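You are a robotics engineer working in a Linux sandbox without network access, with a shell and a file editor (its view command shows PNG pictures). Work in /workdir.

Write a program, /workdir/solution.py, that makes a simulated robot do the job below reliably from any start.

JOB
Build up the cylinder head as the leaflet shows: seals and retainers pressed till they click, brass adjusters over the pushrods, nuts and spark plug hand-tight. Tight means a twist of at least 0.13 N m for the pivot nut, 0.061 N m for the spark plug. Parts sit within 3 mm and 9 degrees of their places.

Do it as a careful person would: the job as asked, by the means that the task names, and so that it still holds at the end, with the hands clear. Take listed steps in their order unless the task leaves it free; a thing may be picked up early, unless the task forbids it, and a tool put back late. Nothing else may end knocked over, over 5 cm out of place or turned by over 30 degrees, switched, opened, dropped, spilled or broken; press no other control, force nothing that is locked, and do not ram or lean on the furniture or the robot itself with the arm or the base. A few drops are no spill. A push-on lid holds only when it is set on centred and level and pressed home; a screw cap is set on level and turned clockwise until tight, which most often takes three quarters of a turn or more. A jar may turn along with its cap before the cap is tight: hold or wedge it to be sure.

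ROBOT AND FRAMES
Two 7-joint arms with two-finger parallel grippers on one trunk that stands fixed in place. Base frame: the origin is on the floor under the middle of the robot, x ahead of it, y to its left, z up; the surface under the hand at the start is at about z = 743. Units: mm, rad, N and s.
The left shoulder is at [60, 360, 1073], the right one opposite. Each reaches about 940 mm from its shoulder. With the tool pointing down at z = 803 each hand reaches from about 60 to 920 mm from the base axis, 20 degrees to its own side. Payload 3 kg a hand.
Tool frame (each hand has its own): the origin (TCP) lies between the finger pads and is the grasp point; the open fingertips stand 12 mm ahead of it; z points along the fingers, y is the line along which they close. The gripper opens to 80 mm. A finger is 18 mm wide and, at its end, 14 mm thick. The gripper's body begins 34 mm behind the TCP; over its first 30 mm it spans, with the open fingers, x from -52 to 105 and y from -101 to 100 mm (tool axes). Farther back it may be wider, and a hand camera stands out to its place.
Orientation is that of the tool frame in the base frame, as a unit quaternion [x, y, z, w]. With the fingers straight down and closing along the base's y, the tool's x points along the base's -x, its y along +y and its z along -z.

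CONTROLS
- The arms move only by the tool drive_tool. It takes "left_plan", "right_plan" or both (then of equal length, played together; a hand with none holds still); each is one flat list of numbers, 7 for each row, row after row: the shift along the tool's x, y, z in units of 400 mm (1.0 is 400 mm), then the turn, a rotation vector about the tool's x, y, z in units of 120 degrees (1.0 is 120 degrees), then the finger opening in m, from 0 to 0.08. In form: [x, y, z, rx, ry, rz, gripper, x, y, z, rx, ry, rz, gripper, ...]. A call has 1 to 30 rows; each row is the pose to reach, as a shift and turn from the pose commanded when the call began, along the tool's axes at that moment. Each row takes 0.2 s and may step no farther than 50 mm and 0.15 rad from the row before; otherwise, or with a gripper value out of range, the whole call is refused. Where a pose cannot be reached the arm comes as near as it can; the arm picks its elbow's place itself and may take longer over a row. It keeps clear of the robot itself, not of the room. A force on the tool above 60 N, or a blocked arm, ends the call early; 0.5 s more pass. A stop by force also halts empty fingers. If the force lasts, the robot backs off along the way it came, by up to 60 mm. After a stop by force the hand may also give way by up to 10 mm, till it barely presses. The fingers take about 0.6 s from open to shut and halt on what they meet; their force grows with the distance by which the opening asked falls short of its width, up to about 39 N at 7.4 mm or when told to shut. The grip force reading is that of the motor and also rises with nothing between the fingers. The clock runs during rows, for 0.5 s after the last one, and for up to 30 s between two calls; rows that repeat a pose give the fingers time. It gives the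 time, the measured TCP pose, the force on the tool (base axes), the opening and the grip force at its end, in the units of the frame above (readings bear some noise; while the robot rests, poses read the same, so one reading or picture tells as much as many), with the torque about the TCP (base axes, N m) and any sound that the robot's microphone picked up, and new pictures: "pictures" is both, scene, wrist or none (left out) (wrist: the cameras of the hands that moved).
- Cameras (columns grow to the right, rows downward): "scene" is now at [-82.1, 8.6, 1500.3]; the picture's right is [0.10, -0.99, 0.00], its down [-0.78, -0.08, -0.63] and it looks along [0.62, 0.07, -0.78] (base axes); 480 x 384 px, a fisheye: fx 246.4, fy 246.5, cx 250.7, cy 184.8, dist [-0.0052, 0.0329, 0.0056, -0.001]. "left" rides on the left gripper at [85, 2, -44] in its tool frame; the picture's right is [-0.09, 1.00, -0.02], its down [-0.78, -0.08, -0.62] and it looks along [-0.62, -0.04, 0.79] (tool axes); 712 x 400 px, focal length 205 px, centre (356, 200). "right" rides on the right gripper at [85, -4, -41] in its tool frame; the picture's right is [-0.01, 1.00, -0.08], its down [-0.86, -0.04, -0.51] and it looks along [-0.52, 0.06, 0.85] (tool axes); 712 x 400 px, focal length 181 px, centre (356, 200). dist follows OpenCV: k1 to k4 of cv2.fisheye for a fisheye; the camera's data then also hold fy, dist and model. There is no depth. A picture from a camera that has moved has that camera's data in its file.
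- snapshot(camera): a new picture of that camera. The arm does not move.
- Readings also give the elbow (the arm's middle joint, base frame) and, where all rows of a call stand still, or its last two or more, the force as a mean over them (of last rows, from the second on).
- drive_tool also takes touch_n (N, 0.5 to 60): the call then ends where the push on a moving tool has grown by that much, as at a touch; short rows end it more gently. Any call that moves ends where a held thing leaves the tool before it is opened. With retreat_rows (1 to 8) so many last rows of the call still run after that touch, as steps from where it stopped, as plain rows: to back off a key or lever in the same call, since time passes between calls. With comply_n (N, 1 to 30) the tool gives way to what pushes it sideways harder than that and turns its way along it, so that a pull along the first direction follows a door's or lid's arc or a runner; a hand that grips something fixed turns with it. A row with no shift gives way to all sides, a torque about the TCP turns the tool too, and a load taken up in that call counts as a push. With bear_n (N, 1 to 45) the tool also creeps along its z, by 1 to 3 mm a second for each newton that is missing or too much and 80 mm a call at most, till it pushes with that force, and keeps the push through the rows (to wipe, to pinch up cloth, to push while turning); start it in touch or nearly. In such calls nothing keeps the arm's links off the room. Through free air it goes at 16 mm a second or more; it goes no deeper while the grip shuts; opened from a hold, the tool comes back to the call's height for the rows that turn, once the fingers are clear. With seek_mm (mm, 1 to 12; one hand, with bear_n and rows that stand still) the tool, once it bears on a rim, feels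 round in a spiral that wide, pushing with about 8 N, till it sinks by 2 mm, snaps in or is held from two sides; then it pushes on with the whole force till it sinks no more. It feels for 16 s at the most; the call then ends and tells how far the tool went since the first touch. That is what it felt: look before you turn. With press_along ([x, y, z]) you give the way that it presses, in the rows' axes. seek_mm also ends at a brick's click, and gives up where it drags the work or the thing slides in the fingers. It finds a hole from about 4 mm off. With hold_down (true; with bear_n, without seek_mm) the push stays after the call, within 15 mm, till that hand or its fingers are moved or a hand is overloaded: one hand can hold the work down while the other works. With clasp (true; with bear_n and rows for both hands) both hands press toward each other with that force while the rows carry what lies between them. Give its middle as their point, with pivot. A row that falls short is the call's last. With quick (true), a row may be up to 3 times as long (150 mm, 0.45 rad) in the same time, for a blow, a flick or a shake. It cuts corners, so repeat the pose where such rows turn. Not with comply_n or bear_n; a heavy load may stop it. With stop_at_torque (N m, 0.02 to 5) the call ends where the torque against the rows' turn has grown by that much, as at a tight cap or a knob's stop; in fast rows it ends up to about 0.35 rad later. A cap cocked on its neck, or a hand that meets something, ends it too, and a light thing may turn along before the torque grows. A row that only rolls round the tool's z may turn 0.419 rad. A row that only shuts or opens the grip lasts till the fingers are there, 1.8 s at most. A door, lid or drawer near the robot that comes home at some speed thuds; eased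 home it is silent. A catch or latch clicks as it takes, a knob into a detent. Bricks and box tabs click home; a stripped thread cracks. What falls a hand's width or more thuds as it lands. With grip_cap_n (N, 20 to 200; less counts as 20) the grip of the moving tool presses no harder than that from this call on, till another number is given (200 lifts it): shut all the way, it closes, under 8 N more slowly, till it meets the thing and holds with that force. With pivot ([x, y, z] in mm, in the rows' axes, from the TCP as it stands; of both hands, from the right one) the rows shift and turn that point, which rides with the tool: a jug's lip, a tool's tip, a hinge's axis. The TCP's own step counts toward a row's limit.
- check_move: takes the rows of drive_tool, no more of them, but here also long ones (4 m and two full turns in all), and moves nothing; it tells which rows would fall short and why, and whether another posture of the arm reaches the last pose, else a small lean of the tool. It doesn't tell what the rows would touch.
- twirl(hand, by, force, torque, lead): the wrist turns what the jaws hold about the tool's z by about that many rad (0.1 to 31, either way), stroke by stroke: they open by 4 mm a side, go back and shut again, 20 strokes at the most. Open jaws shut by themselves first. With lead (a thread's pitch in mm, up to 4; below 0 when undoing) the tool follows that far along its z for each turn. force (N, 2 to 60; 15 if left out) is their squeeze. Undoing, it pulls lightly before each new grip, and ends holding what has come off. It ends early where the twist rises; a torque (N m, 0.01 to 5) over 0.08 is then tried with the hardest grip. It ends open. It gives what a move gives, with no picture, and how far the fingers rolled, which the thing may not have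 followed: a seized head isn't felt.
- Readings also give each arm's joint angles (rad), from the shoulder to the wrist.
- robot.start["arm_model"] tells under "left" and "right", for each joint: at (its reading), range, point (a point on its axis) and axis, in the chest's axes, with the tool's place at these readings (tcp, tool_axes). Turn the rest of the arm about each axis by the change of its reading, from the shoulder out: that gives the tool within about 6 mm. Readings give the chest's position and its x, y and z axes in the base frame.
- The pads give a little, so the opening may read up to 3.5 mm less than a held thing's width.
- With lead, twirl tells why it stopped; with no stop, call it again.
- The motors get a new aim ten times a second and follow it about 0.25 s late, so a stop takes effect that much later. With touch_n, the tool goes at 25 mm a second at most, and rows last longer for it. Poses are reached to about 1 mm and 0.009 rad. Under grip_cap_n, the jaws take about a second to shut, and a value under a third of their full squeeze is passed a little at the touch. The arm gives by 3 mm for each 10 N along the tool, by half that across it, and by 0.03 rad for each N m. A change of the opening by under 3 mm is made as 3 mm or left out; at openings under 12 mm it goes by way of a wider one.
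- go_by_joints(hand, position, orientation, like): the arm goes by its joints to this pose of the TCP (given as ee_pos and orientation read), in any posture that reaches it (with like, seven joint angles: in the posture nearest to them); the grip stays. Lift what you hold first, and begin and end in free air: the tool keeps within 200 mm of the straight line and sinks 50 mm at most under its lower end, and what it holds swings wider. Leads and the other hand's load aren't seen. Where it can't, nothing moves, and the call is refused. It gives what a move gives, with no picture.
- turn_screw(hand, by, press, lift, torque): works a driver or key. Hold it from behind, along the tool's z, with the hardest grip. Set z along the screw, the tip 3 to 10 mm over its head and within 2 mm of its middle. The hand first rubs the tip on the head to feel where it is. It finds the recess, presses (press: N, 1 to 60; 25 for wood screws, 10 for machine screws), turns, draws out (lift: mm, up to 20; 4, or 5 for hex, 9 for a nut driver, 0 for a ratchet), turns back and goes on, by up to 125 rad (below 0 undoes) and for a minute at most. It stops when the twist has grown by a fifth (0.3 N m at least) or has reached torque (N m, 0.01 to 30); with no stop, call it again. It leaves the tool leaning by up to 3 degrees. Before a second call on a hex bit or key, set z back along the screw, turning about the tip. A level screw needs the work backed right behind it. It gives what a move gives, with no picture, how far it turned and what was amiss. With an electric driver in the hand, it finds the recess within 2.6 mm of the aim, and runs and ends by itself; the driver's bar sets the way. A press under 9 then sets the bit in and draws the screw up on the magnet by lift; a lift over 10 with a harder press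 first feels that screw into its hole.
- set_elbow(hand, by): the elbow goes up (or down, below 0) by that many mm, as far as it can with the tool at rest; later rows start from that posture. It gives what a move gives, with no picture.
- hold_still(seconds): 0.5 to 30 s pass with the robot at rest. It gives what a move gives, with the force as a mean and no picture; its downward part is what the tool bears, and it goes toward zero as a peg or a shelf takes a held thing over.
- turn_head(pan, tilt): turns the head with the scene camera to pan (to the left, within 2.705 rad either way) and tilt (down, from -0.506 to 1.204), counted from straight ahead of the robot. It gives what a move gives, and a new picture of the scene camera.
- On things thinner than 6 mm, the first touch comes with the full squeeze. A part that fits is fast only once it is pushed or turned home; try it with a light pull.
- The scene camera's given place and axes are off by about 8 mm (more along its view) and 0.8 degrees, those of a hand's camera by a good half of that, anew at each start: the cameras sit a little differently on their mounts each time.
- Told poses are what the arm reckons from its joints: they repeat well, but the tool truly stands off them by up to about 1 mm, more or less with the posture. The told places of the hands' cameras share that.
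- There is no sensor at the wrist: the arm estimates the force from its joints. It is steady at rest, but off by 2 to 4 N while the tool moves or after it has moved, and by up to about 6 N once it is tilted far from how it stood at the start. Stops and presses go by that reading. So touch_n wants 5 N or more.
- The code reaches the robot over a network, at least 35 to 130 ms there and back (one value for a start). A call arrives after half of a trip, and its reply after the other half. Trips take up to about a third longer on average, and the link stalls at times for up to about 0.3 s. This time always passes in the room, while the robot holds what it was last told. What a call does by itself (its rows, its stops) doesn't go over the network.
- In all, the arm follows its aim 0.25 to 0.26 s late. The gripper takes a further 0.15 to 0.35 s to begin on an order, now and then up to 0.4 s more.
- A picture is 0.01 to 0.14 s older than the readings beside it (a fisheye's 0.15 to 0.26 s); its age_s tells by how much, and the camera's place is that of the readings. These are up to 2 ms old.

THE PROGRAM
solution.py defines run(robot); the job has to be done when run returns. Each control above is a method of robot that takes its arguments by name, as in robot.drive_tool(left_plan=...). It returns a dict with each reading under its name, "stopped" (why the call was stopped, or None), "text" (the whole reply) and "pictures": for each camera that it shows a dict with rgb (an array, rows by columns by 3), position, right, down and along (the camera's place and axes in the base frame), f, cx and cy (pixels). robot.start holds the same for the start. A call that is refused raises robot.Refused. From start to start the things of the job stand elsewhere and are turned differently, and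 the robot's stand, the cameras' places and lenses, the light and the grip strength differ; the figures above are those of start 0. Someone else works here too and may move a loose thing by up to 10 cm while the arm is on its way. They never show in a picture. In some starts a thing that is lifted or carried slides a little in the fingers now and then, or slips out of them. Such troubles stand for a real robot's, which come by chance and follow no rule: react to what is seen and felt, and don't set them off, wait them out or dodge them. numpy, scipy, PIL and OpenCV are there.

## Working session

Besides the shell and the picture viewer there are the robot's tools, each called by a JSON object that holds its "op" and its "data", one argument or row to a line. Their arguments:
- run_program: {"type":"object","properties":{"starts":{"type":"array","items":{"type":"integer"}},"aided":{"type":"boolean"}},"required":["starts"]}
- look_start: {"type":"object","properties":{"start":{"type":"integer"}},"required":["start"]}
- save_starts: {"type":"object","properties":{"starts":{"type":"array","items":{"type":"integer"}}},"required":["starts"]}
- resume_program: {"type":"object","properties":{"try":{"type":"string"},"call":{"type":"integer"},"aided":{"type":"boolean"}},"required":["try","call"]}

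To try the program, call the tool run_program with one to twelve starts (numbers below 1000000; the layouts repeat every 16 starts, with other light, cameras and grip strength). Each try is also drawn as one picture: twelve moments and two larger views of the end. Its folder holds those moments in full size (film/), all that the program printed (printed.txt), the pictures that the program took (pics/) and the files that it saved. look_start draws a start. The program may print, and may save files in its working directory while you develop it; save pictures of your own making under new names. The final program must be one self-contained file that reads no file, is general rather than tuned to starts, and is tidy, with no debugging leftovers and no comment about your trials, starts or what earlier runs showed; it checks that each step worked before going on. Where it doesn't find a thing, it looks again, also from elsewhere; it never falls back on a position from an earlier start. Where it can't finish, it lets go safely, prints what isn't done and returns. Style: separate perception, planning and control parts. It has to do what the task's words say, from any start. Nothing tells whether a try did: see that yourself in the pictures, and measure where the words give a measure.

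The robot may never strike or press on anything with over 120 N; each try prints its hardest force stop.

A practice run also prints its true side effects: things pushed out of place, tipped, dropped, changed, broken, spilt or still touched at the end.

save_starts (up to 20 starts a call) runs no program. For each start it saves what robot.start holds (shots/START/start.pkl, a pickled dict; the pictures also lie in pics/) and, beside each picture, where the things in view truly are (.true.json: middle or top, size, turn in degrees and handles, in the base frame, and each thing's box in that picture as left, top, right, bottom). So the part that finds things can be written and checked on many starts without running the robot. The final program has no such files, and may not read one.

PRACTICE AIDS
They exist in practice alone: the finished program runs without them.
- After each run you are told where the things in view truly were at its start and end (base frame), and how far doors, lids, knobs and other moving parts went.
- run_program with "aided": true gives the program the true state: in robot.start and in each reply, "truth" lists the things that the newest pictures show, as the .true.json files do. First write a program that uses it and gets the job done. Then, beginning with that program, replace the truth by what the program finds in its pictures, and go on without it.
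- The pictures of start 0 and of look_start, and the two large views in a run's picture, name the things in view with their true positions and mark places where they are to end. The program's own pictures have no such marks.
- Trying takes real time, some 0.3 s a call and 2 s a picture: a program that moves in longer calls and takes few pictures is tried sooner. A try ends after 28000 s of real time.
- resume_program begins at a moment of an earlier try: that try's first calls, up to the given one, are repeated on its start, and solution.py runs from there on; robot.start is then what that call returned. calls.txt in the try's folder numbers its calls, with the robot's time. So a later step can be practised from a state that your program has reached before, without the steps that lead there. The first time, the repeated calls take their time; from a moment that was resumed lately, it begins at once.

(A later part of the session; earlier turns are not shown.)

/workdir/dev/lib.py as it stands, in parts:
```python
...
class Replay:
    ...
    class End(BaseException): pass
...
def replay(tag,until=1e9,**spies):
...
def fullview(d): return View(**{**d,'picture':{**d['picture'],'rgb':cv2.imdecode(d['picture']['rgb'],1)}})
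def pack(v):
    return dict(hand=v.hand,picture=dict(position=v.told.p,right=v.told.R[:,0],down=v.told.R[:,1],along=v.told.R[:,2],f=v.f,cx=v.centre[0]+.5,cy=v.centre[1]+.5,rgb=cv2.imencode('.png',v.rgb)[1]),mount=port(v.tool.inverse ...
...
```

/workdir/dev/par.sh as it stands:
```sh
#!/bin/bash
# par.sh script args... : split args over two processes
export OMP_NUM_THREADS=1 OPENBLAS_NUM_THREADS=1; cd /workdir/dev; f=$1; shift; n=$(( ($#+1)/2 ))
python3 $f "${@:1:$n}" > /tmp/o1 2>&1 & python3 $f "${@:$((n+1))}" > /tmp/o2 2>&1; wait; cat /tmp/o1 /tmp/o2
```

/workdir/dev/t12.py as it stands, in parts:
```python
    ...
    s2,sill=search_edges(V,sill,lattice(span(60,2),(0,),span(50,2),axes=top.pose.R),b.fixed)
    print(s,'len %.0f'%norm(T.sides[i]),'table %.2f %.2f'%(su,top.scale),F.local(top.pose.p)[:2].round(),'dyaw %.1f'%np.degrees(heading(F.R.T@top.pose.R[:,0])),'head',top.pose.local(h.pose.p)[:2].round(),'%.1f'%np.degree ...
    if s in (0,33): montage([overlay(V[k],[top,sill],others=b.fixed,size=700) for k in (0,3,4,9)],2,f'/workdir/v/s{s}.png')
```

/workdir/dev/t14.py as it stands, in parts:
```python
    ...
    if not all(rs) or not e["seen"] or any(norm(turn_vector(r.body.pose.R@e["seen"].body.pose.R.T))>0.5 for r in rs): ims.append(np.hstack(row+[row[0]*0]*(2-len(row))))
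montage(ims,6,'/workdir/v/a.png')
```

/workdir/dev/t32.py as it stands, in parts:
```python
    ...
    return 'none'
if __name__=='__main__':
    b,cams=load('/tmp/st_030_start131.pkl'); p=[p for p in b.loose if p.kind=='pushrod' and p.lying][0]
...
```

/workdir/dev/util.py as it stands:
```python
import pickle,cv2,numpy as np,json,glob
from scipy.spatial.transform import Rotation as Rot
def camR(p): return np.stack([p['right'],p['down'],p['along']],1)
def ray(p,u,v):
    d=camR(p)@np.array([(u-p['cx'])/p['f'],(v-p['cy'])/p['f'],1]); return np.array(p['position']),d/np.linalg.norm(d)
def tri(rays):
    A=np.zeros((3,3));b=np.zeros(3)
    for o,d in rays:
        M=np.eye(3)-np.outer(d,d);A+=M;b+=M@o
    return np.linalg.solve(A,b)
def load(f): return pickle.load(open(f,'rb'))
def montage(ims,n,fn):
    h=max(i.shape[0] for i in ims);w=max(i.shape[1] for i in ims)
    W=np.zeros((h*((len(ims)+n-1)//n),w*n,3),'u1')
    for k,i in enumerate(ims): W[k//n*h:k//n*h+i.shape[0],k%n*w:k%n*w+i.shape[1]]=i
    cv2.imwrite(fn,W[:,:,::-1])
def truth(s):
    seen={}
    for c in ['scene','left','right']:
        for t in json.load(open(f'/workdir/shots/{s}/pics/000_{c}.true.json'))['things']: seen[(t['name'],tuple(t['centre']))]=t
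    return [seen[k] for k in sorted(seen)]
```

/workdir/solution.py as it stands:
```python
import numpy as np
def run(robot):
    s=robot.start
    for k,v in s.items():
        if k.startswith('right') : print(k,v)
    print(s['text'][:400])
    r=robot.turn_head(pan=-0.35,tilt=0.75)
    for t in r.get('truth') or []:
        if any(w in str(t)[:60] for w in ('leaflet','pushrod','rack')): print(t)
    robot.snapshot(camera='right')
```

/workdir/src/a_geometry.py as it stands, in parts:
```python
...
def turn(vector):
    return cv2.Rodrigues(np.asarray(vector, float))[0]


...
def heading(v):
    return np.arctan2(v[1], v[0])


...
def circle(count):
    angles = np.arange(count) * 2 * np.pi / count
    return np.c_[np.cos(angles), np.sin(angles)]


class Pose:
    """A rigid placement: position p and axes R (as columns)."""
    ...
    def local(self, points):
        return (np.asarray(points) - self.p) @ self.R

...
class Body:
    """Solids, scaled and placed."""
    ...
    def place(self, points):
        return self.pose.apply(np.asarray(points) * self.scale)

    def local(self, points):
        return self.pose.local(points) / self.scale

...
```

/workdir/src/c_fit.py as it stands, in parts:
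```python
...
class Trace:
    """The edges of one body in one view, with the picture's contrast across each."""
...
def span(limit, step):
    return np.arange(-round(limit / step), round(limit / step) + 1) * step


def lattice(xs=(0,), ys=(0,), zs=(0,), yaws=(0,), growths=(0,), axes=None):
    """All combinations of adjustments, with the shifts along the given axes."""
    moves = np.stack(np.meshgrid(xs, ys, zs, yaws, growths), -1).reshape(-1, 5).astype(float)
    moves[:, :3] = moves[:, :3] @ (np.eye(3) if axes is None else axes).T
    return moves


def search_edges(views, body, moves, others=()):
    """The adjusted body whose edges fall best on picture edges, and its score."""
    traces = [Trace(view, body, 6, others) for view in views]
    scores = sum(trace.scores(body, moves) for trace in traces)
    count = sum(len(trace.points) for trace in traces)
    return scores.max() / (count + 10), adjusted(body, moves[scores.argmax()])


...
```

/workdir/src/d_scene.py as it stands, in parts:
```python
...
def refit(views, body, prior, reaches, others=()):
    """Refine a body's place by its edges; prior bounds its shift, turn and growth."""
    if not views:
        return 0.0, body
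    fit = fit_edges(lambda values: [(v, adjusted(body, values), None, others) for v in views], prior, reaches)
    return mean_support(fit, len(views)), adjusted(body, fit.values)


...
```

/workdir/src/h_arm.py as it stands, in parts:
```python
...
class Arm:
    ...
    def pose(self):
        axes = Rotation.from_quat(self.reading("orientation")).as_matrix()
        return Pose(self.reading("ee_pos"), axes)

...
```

```bash
cd /workdir && cat src/c_fit.py; ls -d runs/*/log.pkl | cut -d/ -f2 | tr '\n' ' '; df -h /workdir | tail -1
```

```text
# ======================================================================================
# Perception: cameras and edge fitting
# ======================================================================================


class View:
    """A hand camera's picture. fix is the shared, estimated error of the camera's mount."""

    def __init__(self, hand, picture, mount, fix, opening):
        self.hand, self.fix, self.opening = hand, fix, opening
        self.told = told_camera(picture)
        self.tool = self.told @ mount.inverse()
        self.f = picture["f"]
        self.centre = np.array([picture["cx"], picture["cy"]]) - 0.5
        self.rgb = np.ascontiguousarray(picture["rgb"])
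        self.size = np.array(self.rgb.shape[1::-1])
        self.tone = cv2.GaussianBlur(np.sqrt(self.rgb.astype(np.float32) + 10), (0, 0), 0.6)

    def camera(self, fix=None):
        fix = self.fix if fix is None else fix
        return self.told @ Pose(fix[:3], turn(fix[3:]))

    def project(self, points, fix=None):
        q = self.camera(fix).local(points)
        return q[..., :2] / np.maximum(q[..., 2:], 1.0) * self.f + self.centre

    def rays(self, pixels):
        flat = (np.asarray(pixels, float) - self.centre) / self.f
        return np.concatenate([flat, np.ones_like(flat[..., :1])], -1) @ self.camera().R.T

    def on_level(self, pixels, z):
        eye, rays = self.camera().p, self.rays(pixels)
        return eye + rays * (z - eye[2]) / np.minimum(rays[..., 2:], -1e-3)

    def render(self, bodies, grow=0):
        """Per pixel, the index in PAINTS of the model surface that shows there; 0 for none."""
        canvas, camera = np.zeros(self.rgb.shape[:2], np.uint8), self.camera()
        pieces = [(camera.local(b.place(s.hull)), s.paint) for b in bodies for s in b.solids]
        for points, paint in sorted(pieces, key=lambda piece: -norm(piece[0].mean(0))):
            points = points[points[:, 2] > 8]
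            if len(points) > 2:
                pixels = (points[:, :2] / points[:, 2:] * self.f + self.centre) * 8
                rim = cv2.convexHull(pixels.round().astype(np.int32))
                cv2.fillConvexPoly(canvas, rim, PAINTS.index(paint), shift=3)
        return cv2.dilate(canvas, np.ones((2 * grow + 1,) * 2, np.uint8))

    @cached_property
    def free(self):
        """Mask of the pixels in which the hand itself does not show."""
        hand = self.render([Body(hand_screen(self.opening), self.tool)], 5)
        return np.pad(hand[1:-1, 1:-1] == 0, 1)

    def light(self):
        """Logarithms of red, green and blue, so that shade only adds a constant."""
        return cv2.split(np.log(cv2.GaussianBlur(self.rgb.astype(np.float32), (0, 0), 0.7) + 6))

    @cached_property
    def edges(self):
        """How clear an edge each pixel lies on, in percent, for eight directions across the edge."""
        dx, dy = (cv2.Sobel(self.tone, -1, *order, scale=1 / 8) for order in ((1, 0), (0, 1)))
        xx, xy, yy = (dx * dx).sum(2), (dx * dy).sum(2), (dy * dy).sum(2)
        maps = []
        for angle in np.arange(8) * np.pi / 8:
            c, s = float(np.cos(angle)), float(np.sin(angle))
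            power = c * c * xx + 2 * c * s * xy + s * s * yy
            clear = cv2.GaussianBlur((power / (xx + yy + 0.08)) ** 2, (0, 0), 0.7)
            maps.append(np.int8(np.rint(100 * (clear - cv2.blur(clear, (13, 13))))))
        return np.pad(np.array(maps)[:, 1:-1, 1:-1], ((0, 0), (1, 1), (1, 1)))

    def sees(self, points, others=(), border=4):
        """Which points lie in the picture, hidden neither by the hand nor by other bodies."""
        pixels, eye = self.project(points), self.camera().p
        seen = ((pixels > border) & (pixels < self.size - 1 - border)).all(1)
        for body in [Body(hand_screen(self.opening), self.tool), *others]:
            seen &= ~body.hides(eye, points, -0.7)
        return seen


def told_camera(picture):
    axes = np.stack([picture["right"], picture["down"], picture["along"]], 1)
    return Pose(picture["position"], Rotation.from_matrix(axes).as_matrix())


def sample(image, pixels):
    """Bilinear values of an image at an array of pixel positions."""
    flat = pixels.reshape(-1, 2).astype(np.float32)
    padded = np.resize(flat, (len(flat) // 512 + 1, 512, 2))
    values = cv2.remap(image, padded, None, cv2.INTER_LINEAR, borderMode=cv2.BORDER_REPLICATE)
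    values = values.reshape(-1, *image.shape[2:])[:len(flat)]
    return values.reshape(*pixels.shape[:-1], *image.shape[2:])


class Trace:
    """The edges of one body in one view, with the picture's contrast across each."""

    CLEAR_EDGE = 0.45

    def __init__(self, view, body, reach, others=()):
        self.view = view
        eye = view.camera().p
        step = max(2.0, reach / 2) * norm(eye - body.pose.p) / view.f
        points, tangents = body.outline(eye, max(step, 0.9))
        world = body.place(points)
        seen = view.sees(world, others) if others is not None else np.ones(len(world), bool)
        self.points, self.shown = points[seen], seen.sum() / max(len(seen), 1)
        self.pixels = view.project(world[seen])
        along = unit(view.project(body.place(self.points + 0.1 * tangents[seen])) - self.pixels)
        self.normals = along[:, ::-1] * [1, -1]
        self.blur = max(0.5, reach / 6)
        self.offsets = np.arange(-reach - 3 * self.blur, reach + 3.01 * self.blur, self.blur / 2)
        self.contrast = self.peaks = np.zeros((0, len(self.offsets)))
        if seen.any():
            self.measure(along)

    def measure(self, along):
        across = self.pixels[:, None] + self.offsets[:, None] * self.normals[:, None]
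        aside = 1.4 * self.blur * along[:, None]
        profile = sum(sample(self.view.tone, across + k * aside) for k in (-1, 0, 1)) / 3
        slope = 4 * norm(ndimage.gaussian_filter1d(profile, 2, 1, order=1, mode="nearest"), axis=2)
        before, after = np.roll(slope, 1, 1), np.roll(slope, -1, 1)
        crest = (slope > before) & (slope >= after)
        crest[:, :4] = crest[:, -4:] = False
        bend = np.minimum(before + after - 2 * slope, -1e-6)
        self.peaks = self.offsets + self.blur / 2 * np.clip((before - after) / (2 * bend), -1, 1)
        self.contrast = slope * crest

    def scores(self, body, moves):
        """Summed clearness of the picture's edges under the body's, for each adjustment in moves."""
        camera, arms = self.view.camera(), body.place(self.points) - body.pose.p
        effects = [np.tile(axis, (len(arms), 1)) for axis in (X, Y, Z)]
        effects = np.array(effects + [np.cross(Z, arms), arms / body.scale]) @ camera.R
        base, effects = np.float32(camera.local(arms + body.pose.p)), np.float32(effects)
        direction, scores = np.rint(heading(self.normals.T) * 8 / np.pi).astype(int) % 8, []
        for batch in np.array_split(np.float32(moves), len(moves) * len(base) // 100_000 + 1):
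            x, y, z = (base[:, i] + batch @ effects[..., i] for i in range(3))
            zoom = np.float32(self.view.f) / np.maximum(z, 1)
            column, row = (np.clip(a * zoom + np.float32(c + 0.5), 0, int(n) - 1).astype(np.int32)
                           for a, c, n in zip((x, y), self.view.centre, self.view.size))
            scores.append(self.view.edges[direction, row, column].sum(1) / 100)
        return np.concatenate(scores)

    def mean(self, values):
        """The mean of a value per point, in which points that fall together in the picture count as one."""
        _, cell, crowd = np.unique(np.rint(self.pixels / 2) @ [1, 4096], return_inverse=True, return_counts=True)
        return (values / crowd[cell]).sum() / max(len(crowd), 1)

    def shift(self, body, fix=None):
        moved = self.view.project(body.place(self.points), fix) - self.pixels
        return (moved * self.normals).sum(1)

    def match(self, shift, spread):
        """Miss and weight of the likeliest picture edge for each model point."""
        near = np.exp(-0.5 * ((self.peaks - shift[:, None]) / spread) ** 2)
        best = np.arange(len(shift)), (self.contrast * near).argmax(1)
        power = self.contrast[best] ** 2
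        return self.peaks[best] - shift, near[best] * power / (power + self.CLEAR_EDGE ** 2)


@dataclass
class Fit:
    values: np.ndarray
    sigma: np.ndarray
    support: list
    shown: list


def fit_edges(arrange, prior, reaches=(4, 2), start=None):
    """Find the values with which model edges fall on picture edges.

    arrange(values) lists (view, body, camera fix or None, screening bodies); prior gives
    each value's expected size; reaches are the search widths, in pixels, of the rounds.
    """
    prior = np.asarray(prior, float)
    values = np.zeros(len(prior)) if start is None else np.array(start, float)
    for reach in reaches:
        traces = [Trace(view, body, reach, others) for view, body, _, others in arrange(values)]

        def shifts(v):
            return np.concatenate([t.shift(b, fix) for t, (_, b, fix, _) in zip(traces, arrange(v))])

        base = shifts(values)
        slopes = np.stack([shifts(values + 1e-3 * d) - base for d in np.diag(prior)], 1) * 1e3
        cuts = np.cumsum([len(t.points) for t in traces])[:-1]
        step = np.zeros(len(prior))
        for spread in np.geomspace(0.7 * reach, max(0.6, 0.2 * reach), 8):
            parts = np.split(base + slopes @ step, cuts)
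            matches = [t.match(part, spread) for t, part in zip(traces, parts)]
            miss, weight = (np.concatenate(m) for m in zip(*matches))
            weighted = slopes.T * weight / spread ** 2
            stiffness = weighted @ slopes + np.eye(len(prior))
            step += np.linalg.solve(stiffness, weighted @ miss - values / prior - step)
        values = values + step * prior
    sigma = np.sqrt(np.diag(np.linalg.inv(stiffness))) * prior
    support = [trace.mean(weight) for trace, (_, weight) in zip(traces, matches)]
    return Fit(values, sigma, support, [t.shown for t in traces])


def adjusted(body, values):
    """A body shifted by values[:3]; further values turn it about the vertical, grow it and tip it about its x."""
    shift, (yaw, growth, tip) = values[:3], np.append(values, (0, 0, 0))[3:6]
    return Body(body.solids, body.pose.shifted(shift).turned(Z * yaw) @ Pose(R=turn(X * tip)), body.scale + growth)


def span(limit, step):
    return np.arange(-round(limit / step), round(limit / step) + 1) * step


def lattice(xs=(0,), ys=(0,), zs=(0,), yaws=(0,), growths=(0,), axes=None):
    """All combinations of adjustments, with the shifts along the given axes."""
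    moves = np.stack(np.meshgrid(xs, ys, zs, yaws, growths), -1).reshape(-1, 5).astype(float)
    moves[:, :3] = moves[:, :3] @ (np.eye(3) if axes is None else axes).T
    return moves


def search_edges(views, body, moves, others=()):
    """The adjusted body whose edges fall best on picture edges, and its score."""
    traces = [Trace(view, body, 6, others) for view in views]
    scores = sum(trace.scores(body, moves) for trace in traces)
    count = sum(len(trace.points) for trace in traces)
    return scores.max() / (count + 10), adjusted(body, moves[scores.argmax()])


def peaks_of(score, size, least=0.0):
    """Indices of the local maxima of an array, the highest first."""
    peaks = np.argwhere((score == ndimage.maximum_filter(score, size)) & (score > least))
    return sorted(map(tuple, peaks), key=lambda index: -score[index])


def best_scored(results):
    return max(results, key=lambda result: result[0])


013_start12 013_start8 014_start10 014_start12 014_start4 014_start8 016_start48 016_start49 016_start50 016_start53 016_start54 016_start55 016_start57 016_start59 016_start63 017_start49 017_start51 017_start53 017_start55 017_start61 017_start62 017_start64 017_start68 017_start72 017_start76 018_start77 018_start78 018_start79 018_start80 018_start82 018_start84 018_start86 018_start90 019_start81 019_start83 019_start85 019_start87 019_start88 019_start89 019_start91 019_start92 019_start94 019_start95 020_start81 021_start53 021_start76 021_start81 021_start83 021_start85 021_start88 021_start89 021_start91 021_start92 021_start95 022_start53 022_start76 022_start83 022_start89 022_start91 022_start92 022_start95 022_start97 023_start100 023_start101 023_start102 023_start103 023_start104 023_start105 023_start106 023_start107 023_start108 023_start109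 024_start103 024_start107 024_start108 024_start110 025_start111 025_start89 025_start91 025_start96 025_start98 025_start99 026_start111 026_start112 026_start113 026_start115 026_start116 026_start117 026_start118 026_start119 026_start89 026_start98 028_start117 028_start119 028_start120 028_start121 028_start122 028_start123 028_start124 028_start125 028_start126 028_start127 029_start116 029_start122 029_start123 029_start127 030_start128 030_start129 030_start130 030_start131 030_start132 030_start133 030_start134 030_start135 030_start136 030_start137 031_start131 032_start127 033_start127 035_start1005 035_start1007 /dev/vda        252G  8.0G   74G  10% /
```

```bash
cd /workdir && cat src/f_reach.py
```

```text
# ======================================================================================
# Planning: stances and reach
# ======================================================================================

SIDE = {"left": 1, "right": -1}
SHOULDER = {hand: np.array([60.0, 360.0 * side, 1073.0]) for hand, side in SIDE.items()}
WRIST_BACK, WRIST_OFFSET, FULL_STRETCH = 207.0, 88.0, 708.0
UPPER_ARM, FOREARM, FOREARM_CRANK = 326.6, 392.8, rad(12.1)
YAW_MIDDLE, YAW_PLAY = rad(45), rad(155)


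def attitude(yaw, tilt):
    return turn(Z * yaw) @ turn(Y * tilt) @ DOWN


@dataclass(frozen=True)
class Stance:
    """A pose of a hand whose fingers close along a level line.

    At yaw 0 the camera is on the robot's side; a positive tilt raises the camera.
    """

    p: np.ndarray
    yaw: float
    tilt: float = 0.0

    @cached_property
    def pose(self):
        return Pose(self.p, attitude(self.yaw, self.tilt))

    def moved(self, by):
        return replace(self, p=self.p + by)

    def at_height(self, z):
        return self.moved(Z * (z - self.p[2]))

    def toward(self, other, share):
        return Stance(self.p + share * (other.p - self.p),
                      self.yaw + share * (other.yaw - self.yaw),
                      self.tilt + share * (other.tilt - self.tilt))

    def angle_to(self, other):
        return np.hypot(other.yaw - self.yaw, other.tilt - self.tilt)

    def resembles(self, other):
        return norm((other.p - self.p)[:2]) < 20 and self.angle_to(other) < 0.5


def easy_yaw(hand, p):
    """The yaw at which the wrist's last joint is in the middle of its range."""
    return heading(p - SHOULDER[hand]) - SIDE[hand] * YAW_MIDDLE


def stance_for(hand, p, yaw, tilt=0.0):
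    """The stance with its yaw counted so that the wrist gets there within its range."""
    middle = easy_yaw(hand, p)
    return Stance(np.asarray(p, float), middle + wrap(yaw - middle), tilt)


def stance_of(hand, pose, roll):
    """The stance of a measured pose, with its yaw counted as the wrist's last joint is wound."""
    wound = easy_yaw(hand, pose.p) + SIDE[hand] * (roll + YAW_MIDDLE)
    yaw = wound + wrap(heading(pose.R[:, 1]) - np.pi / 2 - wound)
    along = turn(-Z * yaw) @ pose.R[:, 2]
    return Stance(pose.p, yaw, np.arctan2(-along[0], -along[2]))


def wrist_of(hand, pose):
    along = pose.R[:, 2]
    flange = pose.p - WRIST_BACK * along
    inward = SHOULDER[hand] - flange
    return flange + WRIST_OFFSET * unit(inward - along * (inward @ along))


def stretch(hand, stance):
    return norm(wrist_of(hand, stance.pose) - SHOULDER[hand])


def wrist_bend(hand, stance):
    """How far the hand is bent down from the line of the forearm; a straight wrist is apt to flip over."""
    line = wrist_of(hand, stance.pose) - SHOULDER[hand]
    outward, length, along = unit(line * [1, 1, 0]), norm(line), stance.pose.R[:, 2]
    rise = np.arccos(min((length ** 2 + FOREARM ** 2 - UPPER_ARM ** 2) / (2 * length * FOREARM), 1))
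    return np.arcsin(line[2] / length) - rise - FOREARM_CRANK + np.pi / 2 - np.arctan2(along @ outward, -along[2])


def in_reach(hand, stance, slack=0.0):
    twist = abs(stance.yaw - easy_yaw(hand, stance.p))
    return twist < YAW_PLAY + slack / 100 and 205 - slack < stretch(hand, stance) < FULL_STRETCH + slack


def brought_in_reach(hand, stance):
    """The stance moved toward or away from the shoulder till the arm is at ease, if that can be done."""
    outward = unit((stance.p - SHOULDER[hand]) * [1, 1, 0])
    moved = (stance.moved(by * outward) for by in sorted(span(500, 10), key=abs))
    return next((s for s in moved if 240 <= stretch(hand, s) <= FULL_STRETCH - 25), stance)


def rest_stance(hand):
    return Stance(np.array([330.0, 540.0 * SIDE[hand], 1110.0]), 0.0)


def survey_stances(hand, head):
    """Stances from which a hand sees its side of the table, and the head from several sides."""
    side, table = SIDE[hand], head.pose.at_height(TABLE_GUESS).p
    looks = [(-190, 300, 240, 0), (50, 330, 310, 0), (40, 120, 310, -90),
             (-100, 90, 240, -45), (-180, 40, 240, 0), (-90, -70, 240, 35)]
    return [brought_in_reach(hand, stance_for(hand, table + head.pose.R @ [x, side * y, z],
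                                              heading(head.pose.R[:, 0]) + side * rad(yaw)))
            for x, y, z, yaw in looks]
```

```bash
cd /workdir/dev && cat > r45.py <<'EOF'
from lib import *
import io,contextlib
for tag in sys.argv[1:]:
    S={}
    def spy(R,r,views,head):
        S.update(views=[pack(v) for v in views],head=(head.pose.p,head.pose.R,head.scale),old=(r.pose.p,r.pose.R,r.scale),n=R.n)
        raise R.End()
    with contextlib.redirect_stdout(io.StringIO()): R=replay(tag,60,find_leaflet=spy)
    T=[(n,t) for n,e in enumerate(R.log) if not isinstance(e[2],str) for t in e[2].get('truth',[]) if t['name']=='leaflet']
    if not S or not T: print(tag,'none'); continue
    S['true']=min(T,key=lambda x:abs(x[0]-S['n']))[1]; S['last']=T[-1][1]; S['tag']=tag
    for v in S['views']: v['mount']=(v['mount'].p,v['mount'].R)
    pickle.dump(S,open(f'/workdir/keep/leaf_{int(tag.split("start")[1]):04d}.pkl','wb'))
    b=Body(LEAFLET,Pose(*S['old'][:2]),S['old'][2]); t=S['true']
    print(tag,'scale %.3f %.3f'%(b.scale,t['size'][0]/396),'off',np.round(b.place([91,125,0])-t['centre']),'yaw %.1f'%(np.degrees(heading(b.pose.R[:,0]))-t['yaw']-90),'moved',np.subtract(S['last']['centre'],t['centre']),flush=True)
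EOF
T=""; for s in $(seq 76 137); do d=$(ls -d ../runs/0{18,19,22,23,24,25,26,28,30}_start$s 2>/dev/null | head -1); [ -n "$d" ] && T="$T $(basename $d)"; done; echo $T | wc -w; timeout 570 ./par.sh r45.py $T 035_start1005 035_start1007
```

```text
60
022_start76 scale 1.067 1.061 off [3. 0. 2.] yaw -0.9 moved [0. 0. 0.]
Traceback (most recent call last):
  File "/workdir/dev/r45.py", line 8, in <module>
    with contextlib.redirect_stdout(io.StringIO()): R=replay(tag,60,find_leaflet=spy)
                                                      ~~~~~~^^^^^^^^^^^^^^^^^^^^^^^^^
  File "/workdir/dev/lib.py", line 76, in replay
    R=Replay(tag,until); import types; M=types.ModuleType('old'); sys.modules['old']=M; G=M.__dict__; src='/workdir/solution.py' if os.environ.get('NEW') else R.dir+'/solution.py'; exec(compile(open(src).read(),src,'exec'),G); R.G=G
  File "/workdir/dev/lib.py", line 63, in __init__
    s.dir=rundir(tag); s.log=load(s.dir+'/log.pkl'); s.n=0; s.until=until; s.files={(n,c):f for c in ('left','right','scene') for n,f in zip([n for n,e in enumerate(s.log) if not isinstance(e[2],str) and c in e[2]['pictures']],sorted(glob.glob(f'{s.dir}/pics/*_{c}.png')))}; s.start=s.reply(0)
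                                                                                                                                                                                                                                                                                           ~~~~~~~^^^
  File "/workdir/dev/lib.py", line 67, in reply
    return {**r,'pictures':{c:{**p,'rgb':cv2.imread(s.files[n,c])[:,:,::-1]} for c,p in r['pictures'].items()}}
                                                    ~~~~~~~^^^^^
KeyError: (0, 'scene')
023_start108 scale 1.067 1.061 off [ 2. -0.  2.] yaw -0.8 moved [0. 0. 0.]
023_start109 scale 0.992 0.987 off [1. 1. 2.] yaw -0.0 moved [0. 0. 0.]
024_start110 scale 1.050 1.045 off [1. 0. 0.] yaw -0.4 moved [0. 0. 0.]
025_start111 scale 1.046 1.043 off [ 0. -0.  2.] yaw -0.6 moved [0. 0. 0.]
026_start112 scale 1.004 0.997 off [ 1. -1.  3.] yaw 0.2 moved [0. 0. 0.]
026_start113 scale 0.990 0.987 off [ 1. -0.  1.] yaw 0.1 moved [0. 0. 0.]
026_start115 scale 1.010 1.010 off [ 1. -1.  2.] yaw -0.4 moved [0. 0. 0.]
026_start116 scale 0.997 0.992 off [ 2. -0.  1.] yaw -0.2 moved [0. 0. 0.]
026_start117 scale 0.997 0.995 off [1. 0. 1.] yaw -0.5 moved [0. 0. 0.]
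026_start118 scale 1.032 1.028 off [ 2. -2.  1.] yaw -0.2 moved [0. 0. 0.]
026_start119 scale 1.008 1.010 off [1. 1. 1.] yaw 0.5 moved [0. 0. 0.]
028_start120 scale 1.052 1.051 off [ 2. -0.  1.] yaw -0.6 moved [0. 0. 0.]
028_start121 scale 1.008 1.005 off [-1. -0.  2.] yaw -0.0 moved [0. 0. 0.]
028_start122 scale 1.059 1.056 off [ 2. -1.  2.] yaw 0.4 moved [0. 0. 0.]
028_start123 scale 1.030 1.028 off [1. 1. 1.] yaw 0.5 moved [0. 0. 0.]
028_start124 scale 1.064 1.061 off [ 2. -1.  1.] yaw -1.1 moved [0. 0. 0.]
028_start125 scale 0.991 0.987 off [-2. -0.  2.] yaw -0.2 moved [0. 0. 0.]
028_start126 scale 1.051 1.045 off [1. 0. 1.] yaw -0.6 moved [0. 0. 0.]
028_start127 scale 1.046 1.043 off [1. 1. 1.] yaw -0.5 moved [0. 0. 0.]
030_start128 scale 1.005 0.997 off [ 0. -1.  2.] yaw 0.0 moved [0. 0. 0.]
030_start129 scale 0.992 0.987 off [ 2. -0.  2.] yaw 0.3 moved [0. 0. 0.]
030_start130 scale 1.004 1.003 off [-2. -1.  1.] yaw 0.3 moved [0. 0. 0.]
030_start131 scale 1.010 1.010 off [ 2. -1.  2.] yaw -0.0 moved [0. 0. 0.]
030_start132 scale 0.996 0.992 off [ 2. -0.  2.] yaw -0.4 moved [0. 0. 0.]
030_start133 scale 0.997 0.995 off [2. 1. 1.] yaw -0.5 moved [0. 0. 0.]
030_start134 scale 1.031 1.028 off [ 1. -1.  2.] yaw 0.0 moved [0. 0. 0.]
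030_start135 scale 1.014 1.010 off [ 2. -0.  2.] yaw 0.3 moved [0. 0. 0.]
030_start136 scale 1.053 1.051 off [ 2. -2.  2.] yaw -0.6 moved [0. 0. 0.]
030_start137 scale 1.004 1.005 off [1. 0. 1.] yaw -0.4 moved [0. 0. 0.]
035_start1005 scale 0.990 0.987 off [-3.  1.  2.] yaw -0.1 moved [0. 0. 0.]
035_start1007 scale 0.938 1.043 off [ -1.  22. -12.] yaw 2.2 moved [0. 0. 0.]
```

```bash
cd /workdir/dev && T=""; for s in $(seq 48 107); do for d in $(ls -dr ../runs/0{16,17,18,19,21,22,23,24,25,26}_start$s 2>/dev/null); do if [ -e $d/pics/000_scene.png -a ! -e ../keep/leaf_$(printf %04d $s).pkl ]; then T="$T $(basename $d)"; break; fi; done; done; echo $T; timeout 400 ./par.sh r45.py $T 2>&1 | cut -c1-150; cat > t51.py <<'EOF'
from lib import *
def leafset(s):
    S=load(f'/workdir/keep/leaf_{s:04d}.pkl')
    V=[fullview({**v,'mount':Pose(*v['mount'])}) for v in S['views']]
    h=Body(HEAD,Pose(*S['head'][:2]),S['head'][2]); t=S['true']; sc=t['size'][0]/396+0.004
    R=turn(Z*rad(t['yaw']+90-0.3))@turn(X*np.pi/2)
    return V,h,Body(LEAFLET,Pose(np.array(t['centre'])+[1.5,0,1.5]-R@[91,125,0]*sc,R),sc),Body(LEAFLET,Pose(*S['old'][:2]),S['old'][2])
if __name__=='__main__':
    V,h,t,o=leafset(int(sys.argv[1])); ims=[]
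    for v in V:
        im=np.uint8(255*(v.rgb/255.)**0.7)
        for b,c in ((t,(0,255,0)),(o,(255,0,0))):
            for p in Trace(v,replace(b,solids=LEAFLET_FACE),6,[h]).pixels: cv2.circle(im,(int(p[0]),int(p[1])),2,c,-1)
        ims.append(cv2.resize(im[::-1,::-1],None,fx=0.62,fy=0.62,interpolation=cv2.INTER_AREA))
    montage(ims,3,'/workdir/v/a.png')
EOF
python3 t51.py 1007
```

```text
022_start53 021_start81 022_start83 021_start85 019_start87 021_start88 026_start89 025_start91 022_start92 019_start94 022_start95 025_start96 022_start97 026_start98 025_start99 023_start100 023_start101 023_start102 024_start103 023_start104 023_start105 023_start106 024_start107
022_start53 scale 0.998 0.995 off [ 1. -0.  2.] yaw 0.9 moved [0. 0. 0.]
021_start81 scale 0.990 0.987 off [ 1. -0.  2.] yaw 0.1 moved [0. 0. 0.]
022_start83 scale 1.009 1.010 off [2. 0. 2.] yaw -0.5 moved [0. 0. 0.]
021_start85 scale 0.996 0.995 off [2. 1. 1.] yaw -0.4 moved [0. 0. 0.]
Traceback (most recent call last):
  File "/workdir/dev/r45.py", line 8, in <module>
    with contextlib.redirect_stdout(io.StringIO()): R=replay(tag,60,find_leaflet=spy)
                                                      ~~~~~~^^^^^^^^^^^^^^^^^^^^^^^^^
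  File "/workdir/dev/lib.py", line 83, in replay
    try: G['_run'](R)
         ~~~~~~~~~^^^
  File "/workdir/runs/019_start87/solution.py", line 2221, in run
    fitter.build()
    ~~~~~~~~~~~~^^
  File "/workdir/runs/019_start87/solution.py", line 1964, in build
    self.crew.survey([kind for kind, _ in PLACES])
    ~~~~~~~~~~~~~~~~^^^^^^^^^^^^^^^^^^^^^^^^^^^^^^
  File "/workdir/runs/019_start87/solution.py", line 2247, in _flipping
    _survey(self,kinds)
    ~~~~~~~^^^^^^^^^^^^
  File "/workdir/runs/019_start87/solution.py", line 1911, in survey
    self.bench = find_bench(views, guess)
                 ~~~~~~~~~~^^^^^^^^^^^^^^
  File "/workdir/runs/019_start87/solution.py", line 1027, in find_bench
    bench = Bench(head, find_rack(views[2::2], head)[1], find_leaflet(views, head)[1])
                                                         ~~~~~~~~~~~~^^^^^^^^^^^^^
  File "/workdir/dev/lib.py", line 80, in new
    r=old(*a,**k); fn(R,r,*a,**k); return r
                   ~~^^^^^^^^^^^^
  File "/workdir/dev/r45.py", line 6, in spy
    S.update(views=[pack(v) for v in views],head=(head.pose.p,head.pose.R,head.scale),old=(r.pose.p,r.pose.R,r.scale),n=R.n)
                                                                                           ^^^^^^
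AttributeError: 'tuple' object has no attribute 'pose'
022_start97 scale 0.992 0.987 off [1. 0. 2.] yaw 0.5 moved [0. 0. 0.]
026_start98 scale 1.004 1.003 off [-1. -0.  1.] yaw 0.6 moved [0. 0. 0.]
025_start99 scale 1.011 1.010 off [3. 0. 2.] yaw -0.3 moved [0. 0. 0.]
023_start100 scale 0.995 0.992 off [1. 1. 1.] yaw -0.6 moved [0. 0. 0.]
023_start101 scale 0.998 0.995 off [-1. -1. -0.] yaw 0.3 moved [0. 0. 0.]
023_start102 scale 1.033 1.028 off [ 2. -2.  2.] yaw -0.0 moved [0. 0. 0.]
024_start103 scale 1.013 1.010 off [ 1. -1.  2.] yaw -0.1 moved [0. 0. 0.]
023_start104 scale 1.053 1.051 off [-1. -0.  1.] yaw -0.4 moved [0. 0. 0.]
023_start105 scale 1.012 1.005 off [3. 1. 2.] yaw 0.4 moved [0. 0. 0.]
023_start106 scale 1.057 1.056 off [-2.  0.  0.] yaw 0.3 moved [0. 0. 0.]
024_start107 scale 1.030 1.028 off [-2. -0.  1.] yaw 0.3 moved [0. 0. 0.]
```

View /workdir/v/a.png

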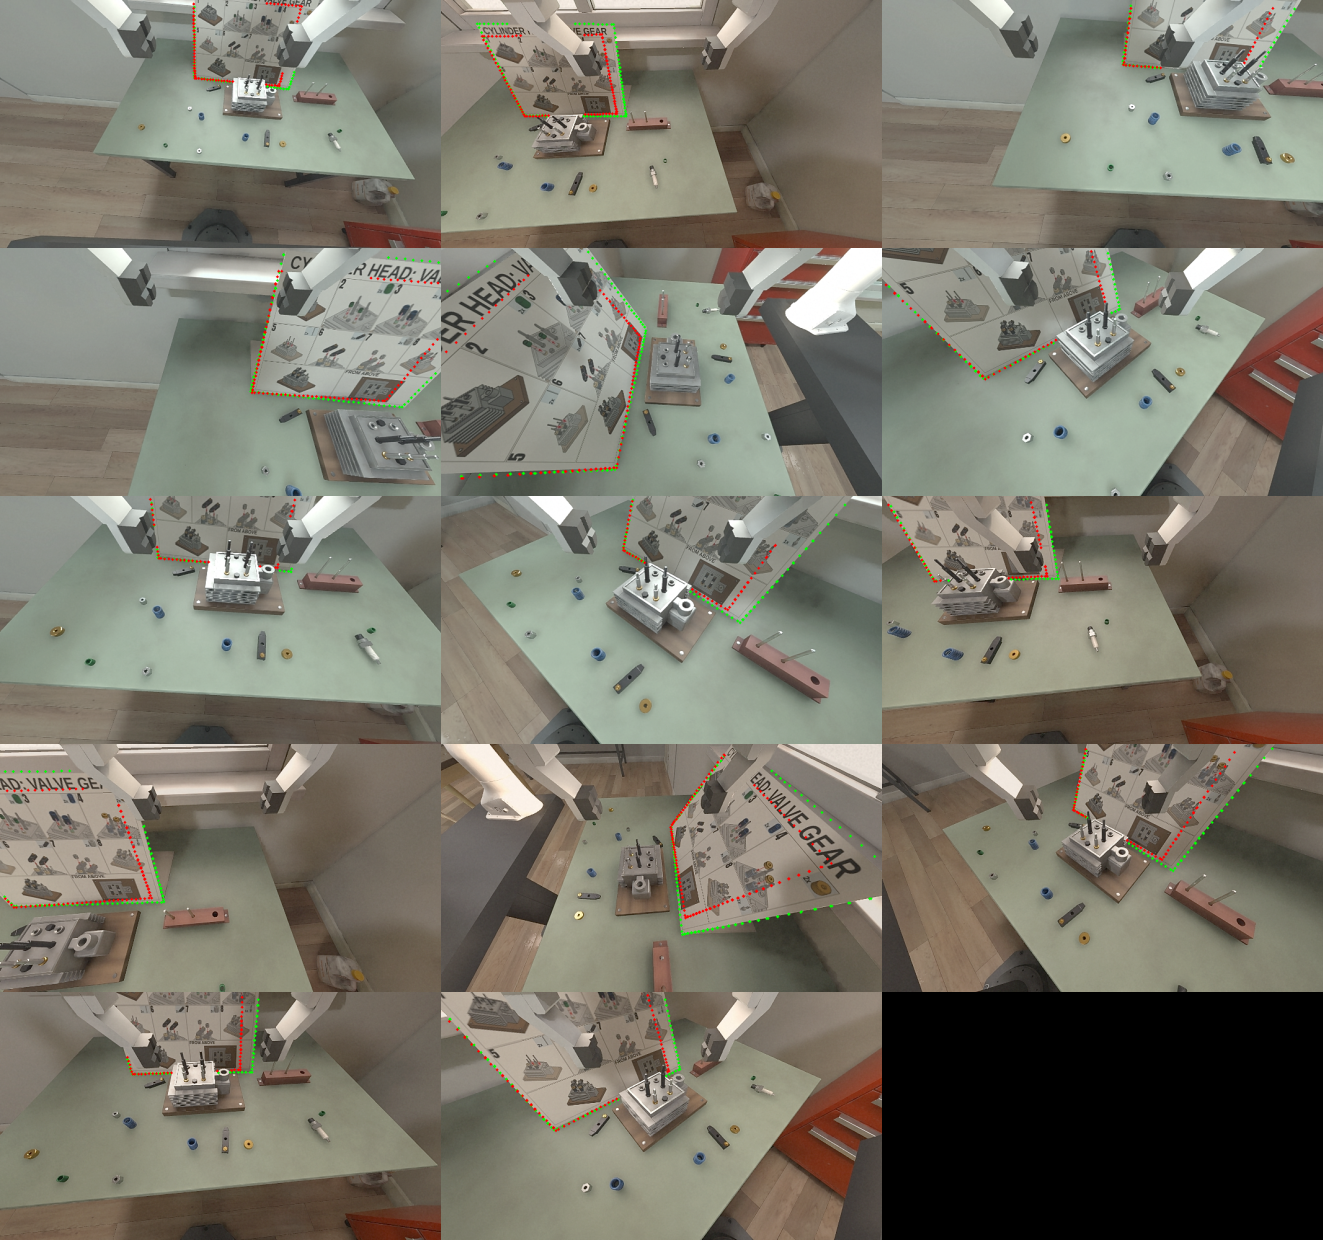

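```bash
cd /workdir/dev && cat > t52.py <<'EOF'
from t51 import *
def cands(views, head):
    upright, results = turn(X * np.pi / 2), []
    for y in (-120, -40, 40, 120):
        foot = Body(LEAFLET_FOOT, Pose(head.place([170, y, -DECK_HEIGHT]), head.pose.R @ upright))
        moves = lattice(span(110, 2), (0,), (0,), span(0.36, 0.012), axes=head.pose.R)
        face = Body(LEAFLET_FACE, search_edges(views, foot, moves, [head])[1].pose)
        moves = lattice(span(8, 2.7), span(50, 2), (0,), (0,), span(0.08, 0.01), face.pose.R @ upright.T)
        a=search_edges(views, face, moves, [head])
        moves = lattice(span(9, 3), span(50, 2.5), (0,), span(0.06, 0.015), span(0.08, 0.0115), face.pose.R @ upright.T)
        b=search_edges(views, face, moves, [head])
        results.append((a,b))
    return results
def err(b,t): return norm(b.hull-replace(t,solids=b.solids).hull,axis=1).max()
if __name__=='__main__':
  for s in map(int,sys.argv[1:]):
    V,h,t,o=leafset(s); t0=time.time()
    C=cands(V,h); dt=time.time()-t0
    tf=refit(V,replace(t,solids=LEAFLET_FACE),(3,3,0.1,0.02,0.02),(4,2),[h])
    print(s,'%.0fs'%dt,'rel',np.round(h.local(t.pose.p)[:2]),'true sup %.2f score %.2f'%(tf[0],search_edges(V,tf[1],lattice(),[h])[0]))
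    for k in (0,1):
        print('    ',*['%.2f/%.2f e%.0f |'%(c[k][0],*(lambda r:(r[0],err(r[1],tf[1])))(refit(V,c[k][1],(3,3,0.1,0.02,0.02),(4,2),[h]))) for c in C],flush=True)
EOF
./par.sh t52.py 1007 111 127 128 129 130
```

```text
1007 3s rel [112.  28.] true sup 0.41 score 0.27
     0.05/0.19 e108 | 0.06/0.26 e29 | 0.12/0.30 e53 | 0.07/0.25 e112 |
     0.09/0.28 e209 | 0.11/0.39 e56 | 0.21/0.40 e1 | 0.12/0.29 e60 |
111 3s rel [112.  27.] true sup 0.49 score 0.37
     0.12/0.30 e109 | 0.20/0.44 e57 | 0.29/0.48 e0 | 0.14/0.31 e56 |
     0.12/0.30 e109 | 0.20/0.44 e57 | 0.33/0.48 e0 | 0.16/0.31 e61 |
127 3s rel [111.  26.] true sup 0.51 score 0.34
     0.09/0.25 e210 | 0.15/0.39 e57 | 0.27/0.47 e1 | 0.13/0.30 e56 |
     0.10/0.28 e212 | 0.17/0.38 e57 | 0.28/0.47 e1 | 0.14/0.32 e61 |
128 3s rel [140. -62.] true sup 0.51 score 0.37
     0.23/0.42 e9 | 0.30/0.49 e0 | 0.12/0.21 e57 | 0.11/0.21 e154 |
     0.23/0.49 e0 | 0.30/0.49 e0 | 0.12/0.21 e58 | 0.11/0.21 e155 |
129 3s rel [147. -45.] true sup 0.56 score 0.37
     0.12/0.35 e141 | 0.29/0.50 e1 | 0.14/0.31 e54 | 0.13/0.32 e198 |
     0.14/0.35 e141 | 0.28/0.49 e1 | 0.13/0.32 e92 | 0.14/0.32 e234 |
130 3s rel [105.   4.] true sup 0.56 score 0.34
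     0.10/0.28 e105 | 0.30/0.56 e0 | 0.30/0.56 e0 | 0.11/0.26 e105 |
     0.10/0.28 e105 | 0.27/0.56 e0 | 0.29/0.56 e0 | 0.11/0.26 e105 |
```

```bash
cd /workdir && cat runs/034_start1005/printed.txt; awk '{d=$2-p; p=$2; if(d>9 && $3!="twirl") print $1,$2,d,$3}' runs/034_start1005/calls.txt | tr '\n' ';'; cat > solution.py <<'EOF'
import numpy as np
def run(robot):
    s=robot.start
    for h in ('left','right'):
        if s[h+'_ee_pos'][2]<1000:
            print(h,s[h+'_ee_pos'],s[h+'_orientation'],s[h+'_ft_force'],s[h+'_opening'])
            r=robot.snapshot(camera=h)
            for t in r.get('truth') or []:
                if 'pushrod' in str(t)[:60]: print(t)
EOF
sed -n 1,140p src/g_ways.py
```

```text
seal: the seal is not where it was
seal: the seal lies another way
seal: the seal lies another way
pushrod: it did not go in
pushrod: it did not go in
pushrod: the grip missed
The cylinder head is built up.
18 62.0 14.9 s;57 164.8 19.2 s;179 453.7 17.2 s;181 472.6 17.6 s;185 500.6 19.2 s;210 566.9 16.2 s;212 585.3 17.2 s;216 609.5 17.1 s;218 626.5 15.7 s;290 833.5 53.3 s;292 877.6 43.4 s;295 933.7 50 s;296 946.2 12.5 s;312 1020.8 43.2 s;315 1070.6 43.7 s;318 1128.4 51.7 s;319 1141.0 12.6 s;340 1234.8 53 s;342 1288.7 52.9 s;344 1342.4 52.9 s;346 1371.3 28.1 s;347 1384.6 13.3 s;# ======================================================================================
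# Planning: how each part gets to its place
# ======================================================================================


@dataclass(frozen=True)
class Thread:
    pitch: float
    tight: float  # N m
    tips: float  # lowest height of the fingertips while they turn


@dataclass(frozen=True)
class Fitting:
    """How a kind of part is held and where it goes; heights are of its underside, in the head frame."""

    width: float  # between the fingers
    tips: float  # height of the fingertips on the upright part
    spots: tuple
    mouth: float  # where it first meets its stem or bore
    seated: float  # where it ends when it has been set in
    final: float
    steepest: float = 19.0  # tilt of the hand, in degrees, with which it may be set in
    straddle: float = None  # for parts that click: the width of the stem beside which the fingertips press
    thread: Thread = None


def both_sides(x):
    return tuple((x, y) for y in SIDES)


# In the leaflet's order.
FITTINGS = {
    "seal": Fitting(12.4, 4.0, both_sides(VALVE_X), VALVE_TOP, 4.3, 3.1, straddle=8.3),
    "spring": Fitting(20.5, 12.0, both_sides(VALVE_X), VALVE_TOP, -0.6, -0.6),
    "retainer": Fitting(21.5, 0.3, both_sides(VALVE_X), VALVE_TOP, 27.0, 26.4, straddle=11.0),
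    "pushrod": Fitting(6.0, 72.0, both_sides(PUSHROD_X), GUIDE_TOP, -50.5, -50.5, 56.0),
    "rocker": Fitting(16.0, 1.0, both_sides(0.0), STUD_TOP, 36.9, 36.9, 33.0),
    "nut": Fitting(13.8, 3.5, both_sides(0.0), STUD_TOP, 53.6, 48.0, thread=Thread(1.0, 0.13, 56.7)),
    "plug": Fitting(13.0, 45.0, ((0.0, PLUG_Y),), BOSS_TOP, -5.8, -13.4, 56.0, thread=Thread(1.25, 0.061, 36.0)),
}
PLACES = [(kind, spot) for kind, fitting in FITTINGS.items() for spot in fitting.spots]
# Where long parts that lie flat can be gripped, the best place first: height on the part, and width there.
HOLDS = {"plug": ((47, 13.0), (18, 20.6), (57, 13.0), (8, 20.6)),
         "pushrod": tuple((height, 6.0) for height in (76, 45, 60, 30, 14))}
LOOK_RISE, HOVER, RELEASE = 50.0, 5.0, 7.5
STROKE = 16.0


@dataclass(frozen=True)
class Grasp:
    hand: str
    stance: Stance
    width: float
    opening: float
    held: Part  # in the tool frame


def seated_part(head, kind, spot, height):
    return Part(kind, Body(SHAPES[kind], Pose(head.place([*spot, height]), head.pose.R), head.scale))


def sits_well(seen, due, leeway):
    """Whether a part stands no more than leeway over where it is due, and a rocker straight."""
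    skew = heading(due.body.pose.R.T @ seen.body.pose.R[:, 0]) * (seen.kind == "rocker")
    return seen.middle[2] - due.middle[2] < leeway and abs(skew) < rad(5)


def upright_tilt(held):
    """The hand's tilt at which the part in it stands upright."""
    axis = held.body.pose.R[:, 2]
    return np.arctan2(axis[0], -axis[2]) if abs(axis[1]) < 0.5 else np.pi


def holding_at(hand, held, origin, yaw, tilt):
    """The stance that brings the held part's origin to a point."""
    return stance_for(hand, origin - attitude(yaw, tilt) @ held.body.pose.p, yaw, tilt)


def seat_stance(hand, held, head, spot, yaw):
    """The stance near a yaw that holds a part upright on its seat, a rocker pointing at the pushrod."""
    tilt = upright_tilt(held)
    if held.kind == "rocker":
        yaw = heading(head.pose.R[:, 0]) - heading(attitude(0, tilt) @ held.body.pose.R[:, 0])
    return holding_at(hand, held, head.place([*spot, FITTINGS[held.kind].seated]), yaw, tilt)


def following(stance, old, new):
    """A stance moved along with a resting part from its old to its new pose."""
    change = new.body.pose @ old.body.pose.inverse()
    return Stance(change.apply(stance.p), stance.yaw + heading(change.R[:, 0]), stance.tilt)


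def strain(hand, stance):
    """A cost for stances near the limits of the arm."""
    twist, length = abs(stance.yaw - easy_yaw(hand, stance.p)), stretch(hand, stance)
    excesses = twist - 2.2, (length - 660) / 40, (260 - length) / 60, 3 * (0.2 - wrist_bend(hand, stance))
    return sum(max(excess, 0) for excess in excesses)


def grip_lines(part):
    """(cost, centre, yaw, width) of the level lines along which fingers can close on a part."""
    body, kind = part.body, part.kind
    width, length = FITTINGS[kind].width * body.scale, np.ptp(part.shell @ part.level_axis)
    if kind == "rocker":
        width = np.ptp(part.shell @ np.cross(Z, part.level_axis))
        lines = [(abs(x) / 8, x, 0, width) for x in (0, -8, 8, -14, 16)]
    elif kind in SQUAT or not part.lying:
        period = 90 if part.lying else 60 if kind == "nut" else 10
        lines = [(abs(wrap(a, period)) / 10 + abs(x) / 3 + 3 * endwise, x, a, length if endwise else width)
                 for a, x in itertools.product(range(0, 180, 10), span(8 if part.lying else 4, 4))
                 for endwise in [part.lying and 45 < a < 135] if abs(wrap(a, period)) < 25 + 10 * part.lying]
    else:
        holds = (np.array(HOLDS[kind]) - (middle_of(kind)[2], 0)) * body.scale
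        lines = [(3 * bool(rank) + 6 * bool(a) + abs(a) / 5, x, a, across)
                 for rank, (x, across) in enumerate(holds) for a in span(60 * (kind == "pushrod"), 15)]
    if kind == "rocker" or (kind == "plug" and part.lying):
        lines += [(4 + abs(a) / 8 + abs(x) / 3, x, 90 + a, length) for a in (0, -8, 8) for x in (0, -4, 4)]
    along, swivel = heading(part.level_axis), Z * (kind != "pushrod")
    return [(cost, part.middle + x * turn(swivel * rad(a)) @ part.level_axis, along + rad(a + half), width)
            for cost, x, a, width in lines for half in (0, 180) if width < 76]


def skewed_width(tool, part):
    """The opening that a lying round part needs between fingers that are askew to it."""
    if part.kind == "pushrod":
        skew = abs(skew_in(tool, part))
        return (FITTINGS[part.kind].width * part.body.scale + 18 * np.sin(skew)) / np.cos(skew)
    return np.ptp(part.body.hull @ tool.R[:, 1]) - 3 if part.lying and part.kind in SQUAT else 0


def tip_depth(tilt):
    """How far the lowest corner of the fingertips lies under the TCP."""
    return FINGER_TIP * np.cos(tilt) + 8 * abs(np.sin(tilt))


def ways_to_grip(part, tilts):
    """(cost, stance, width) of the grips on a resting part."""
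    foot = part.shell[:, 2].min()
    for (cost, centre, yaw, width), degrees in itertools.product(grip_lines(part), tilts):
```

{"op": "resume_program", "data": {
  "try": "034_start1007",
  "call": 122,
  "aided": true
}}

```text
start 1007: the program ran to its end; ended at 260 s after 1 calls; force stops 0; side effects: vg rod1 is still touched; picture: runs/037_start1007/film.png
truly, at the start (base frame, mm): valve spring middle [449.0, -63.0, 757.0], turned -173.0 degrees; pushrod middle [641.0, -304.0, 791.0], turned 88.0 degrees; rocker arm middle [453.0, -138.0, 753.0], turned 79.0 degrees; valve spring middle [522.0, 91.0, 757.0], turned -81.0 degrees; pushrod middle [639.0, -352.0, 791.0], turned 88.0 degrees; rocker arm middle [668.0, 57.0, 753.0], turned -156.0 degrees; stem seal middle [410.0, 195.0, 750.0], turned -35.0 degrees; spring retainer middle [471.0, 291.0, 749.0], turned 172.0 degrees; pivot nut middle [395.0, 85.0, 751.0], turned 161.0 degrees; stem seal middle [496.0, -406.0, 750.0], turned 116.0 degrees; spring retainer middle [435.0, -189.0, 749.0], turned 86.0 degrees; pivot nut middle [556.0, 139.0, 751.0], turned -17.0 degrees; spark plug middle [449.0, -367.0, 754.0], turned -169.0 degrees
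truly, at the end (base frame, mm): valve spring middle [582.0, -100.0, 835.0], turned -171.0 degrees; pushrod middle [641.0, -304.0, 791.0], turned 88.0 degrees; rocker arm middle [453.0, -138.0, 753.0], turned 79.0 degrees; valve spring middle [583.0, -59.0, 835.0], turned -80.0 degrees; pushrod middle [630.0, -60.0, 876.0], turned 86.0 degrees; rocker arm middle [668.0, 57.0, 753.0], turned -156.0 degrees; stem seal middle [583.0, -101.0, 832.0], turned -36.0 degrees; spring retainer middle [584.0, -59.0, 852.0], turned 171.0 degrees; pivot nut middle [395.0, 85.0, 751.0], turned 161.0 degrees; stem seal middle [584.0, -59.0, 832.0], turned 115.0 degrees; spring retainer middle [583.0, -101.0, 852.0], turned 85.0 degrees; pivot nut middle [556.0, 139.0, 751.0], turned -17.0 degrees; spark plug middle [449.0, -367.0, 754.0], turned -169.0 degrees; leaflet middle [808.0, -67.0, 875.0], turned -95.0 degrees
right [633.5, -60.3, 913.8] [0.017, 1.0, -0.001, -0.001] [1.3, -0.6, 0.2] 4.7
{'name': 'pushrod', 'centre': [641.0, -304.0, 791.0], 'size': [6.0, 6.0, 85.0], 'yaw': 88.0, 'tilt': 1, 'foot_top_z': [748.0, 834.0]}
{'name': 'pushrod', 'centre': [630.0, -60.0, 876.0], 'size': [6.0, 6.0, 85.0], 'yaw': 86.0, 'tilt': 1, 'foot_top_z': [833.0, 919.0]}
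```

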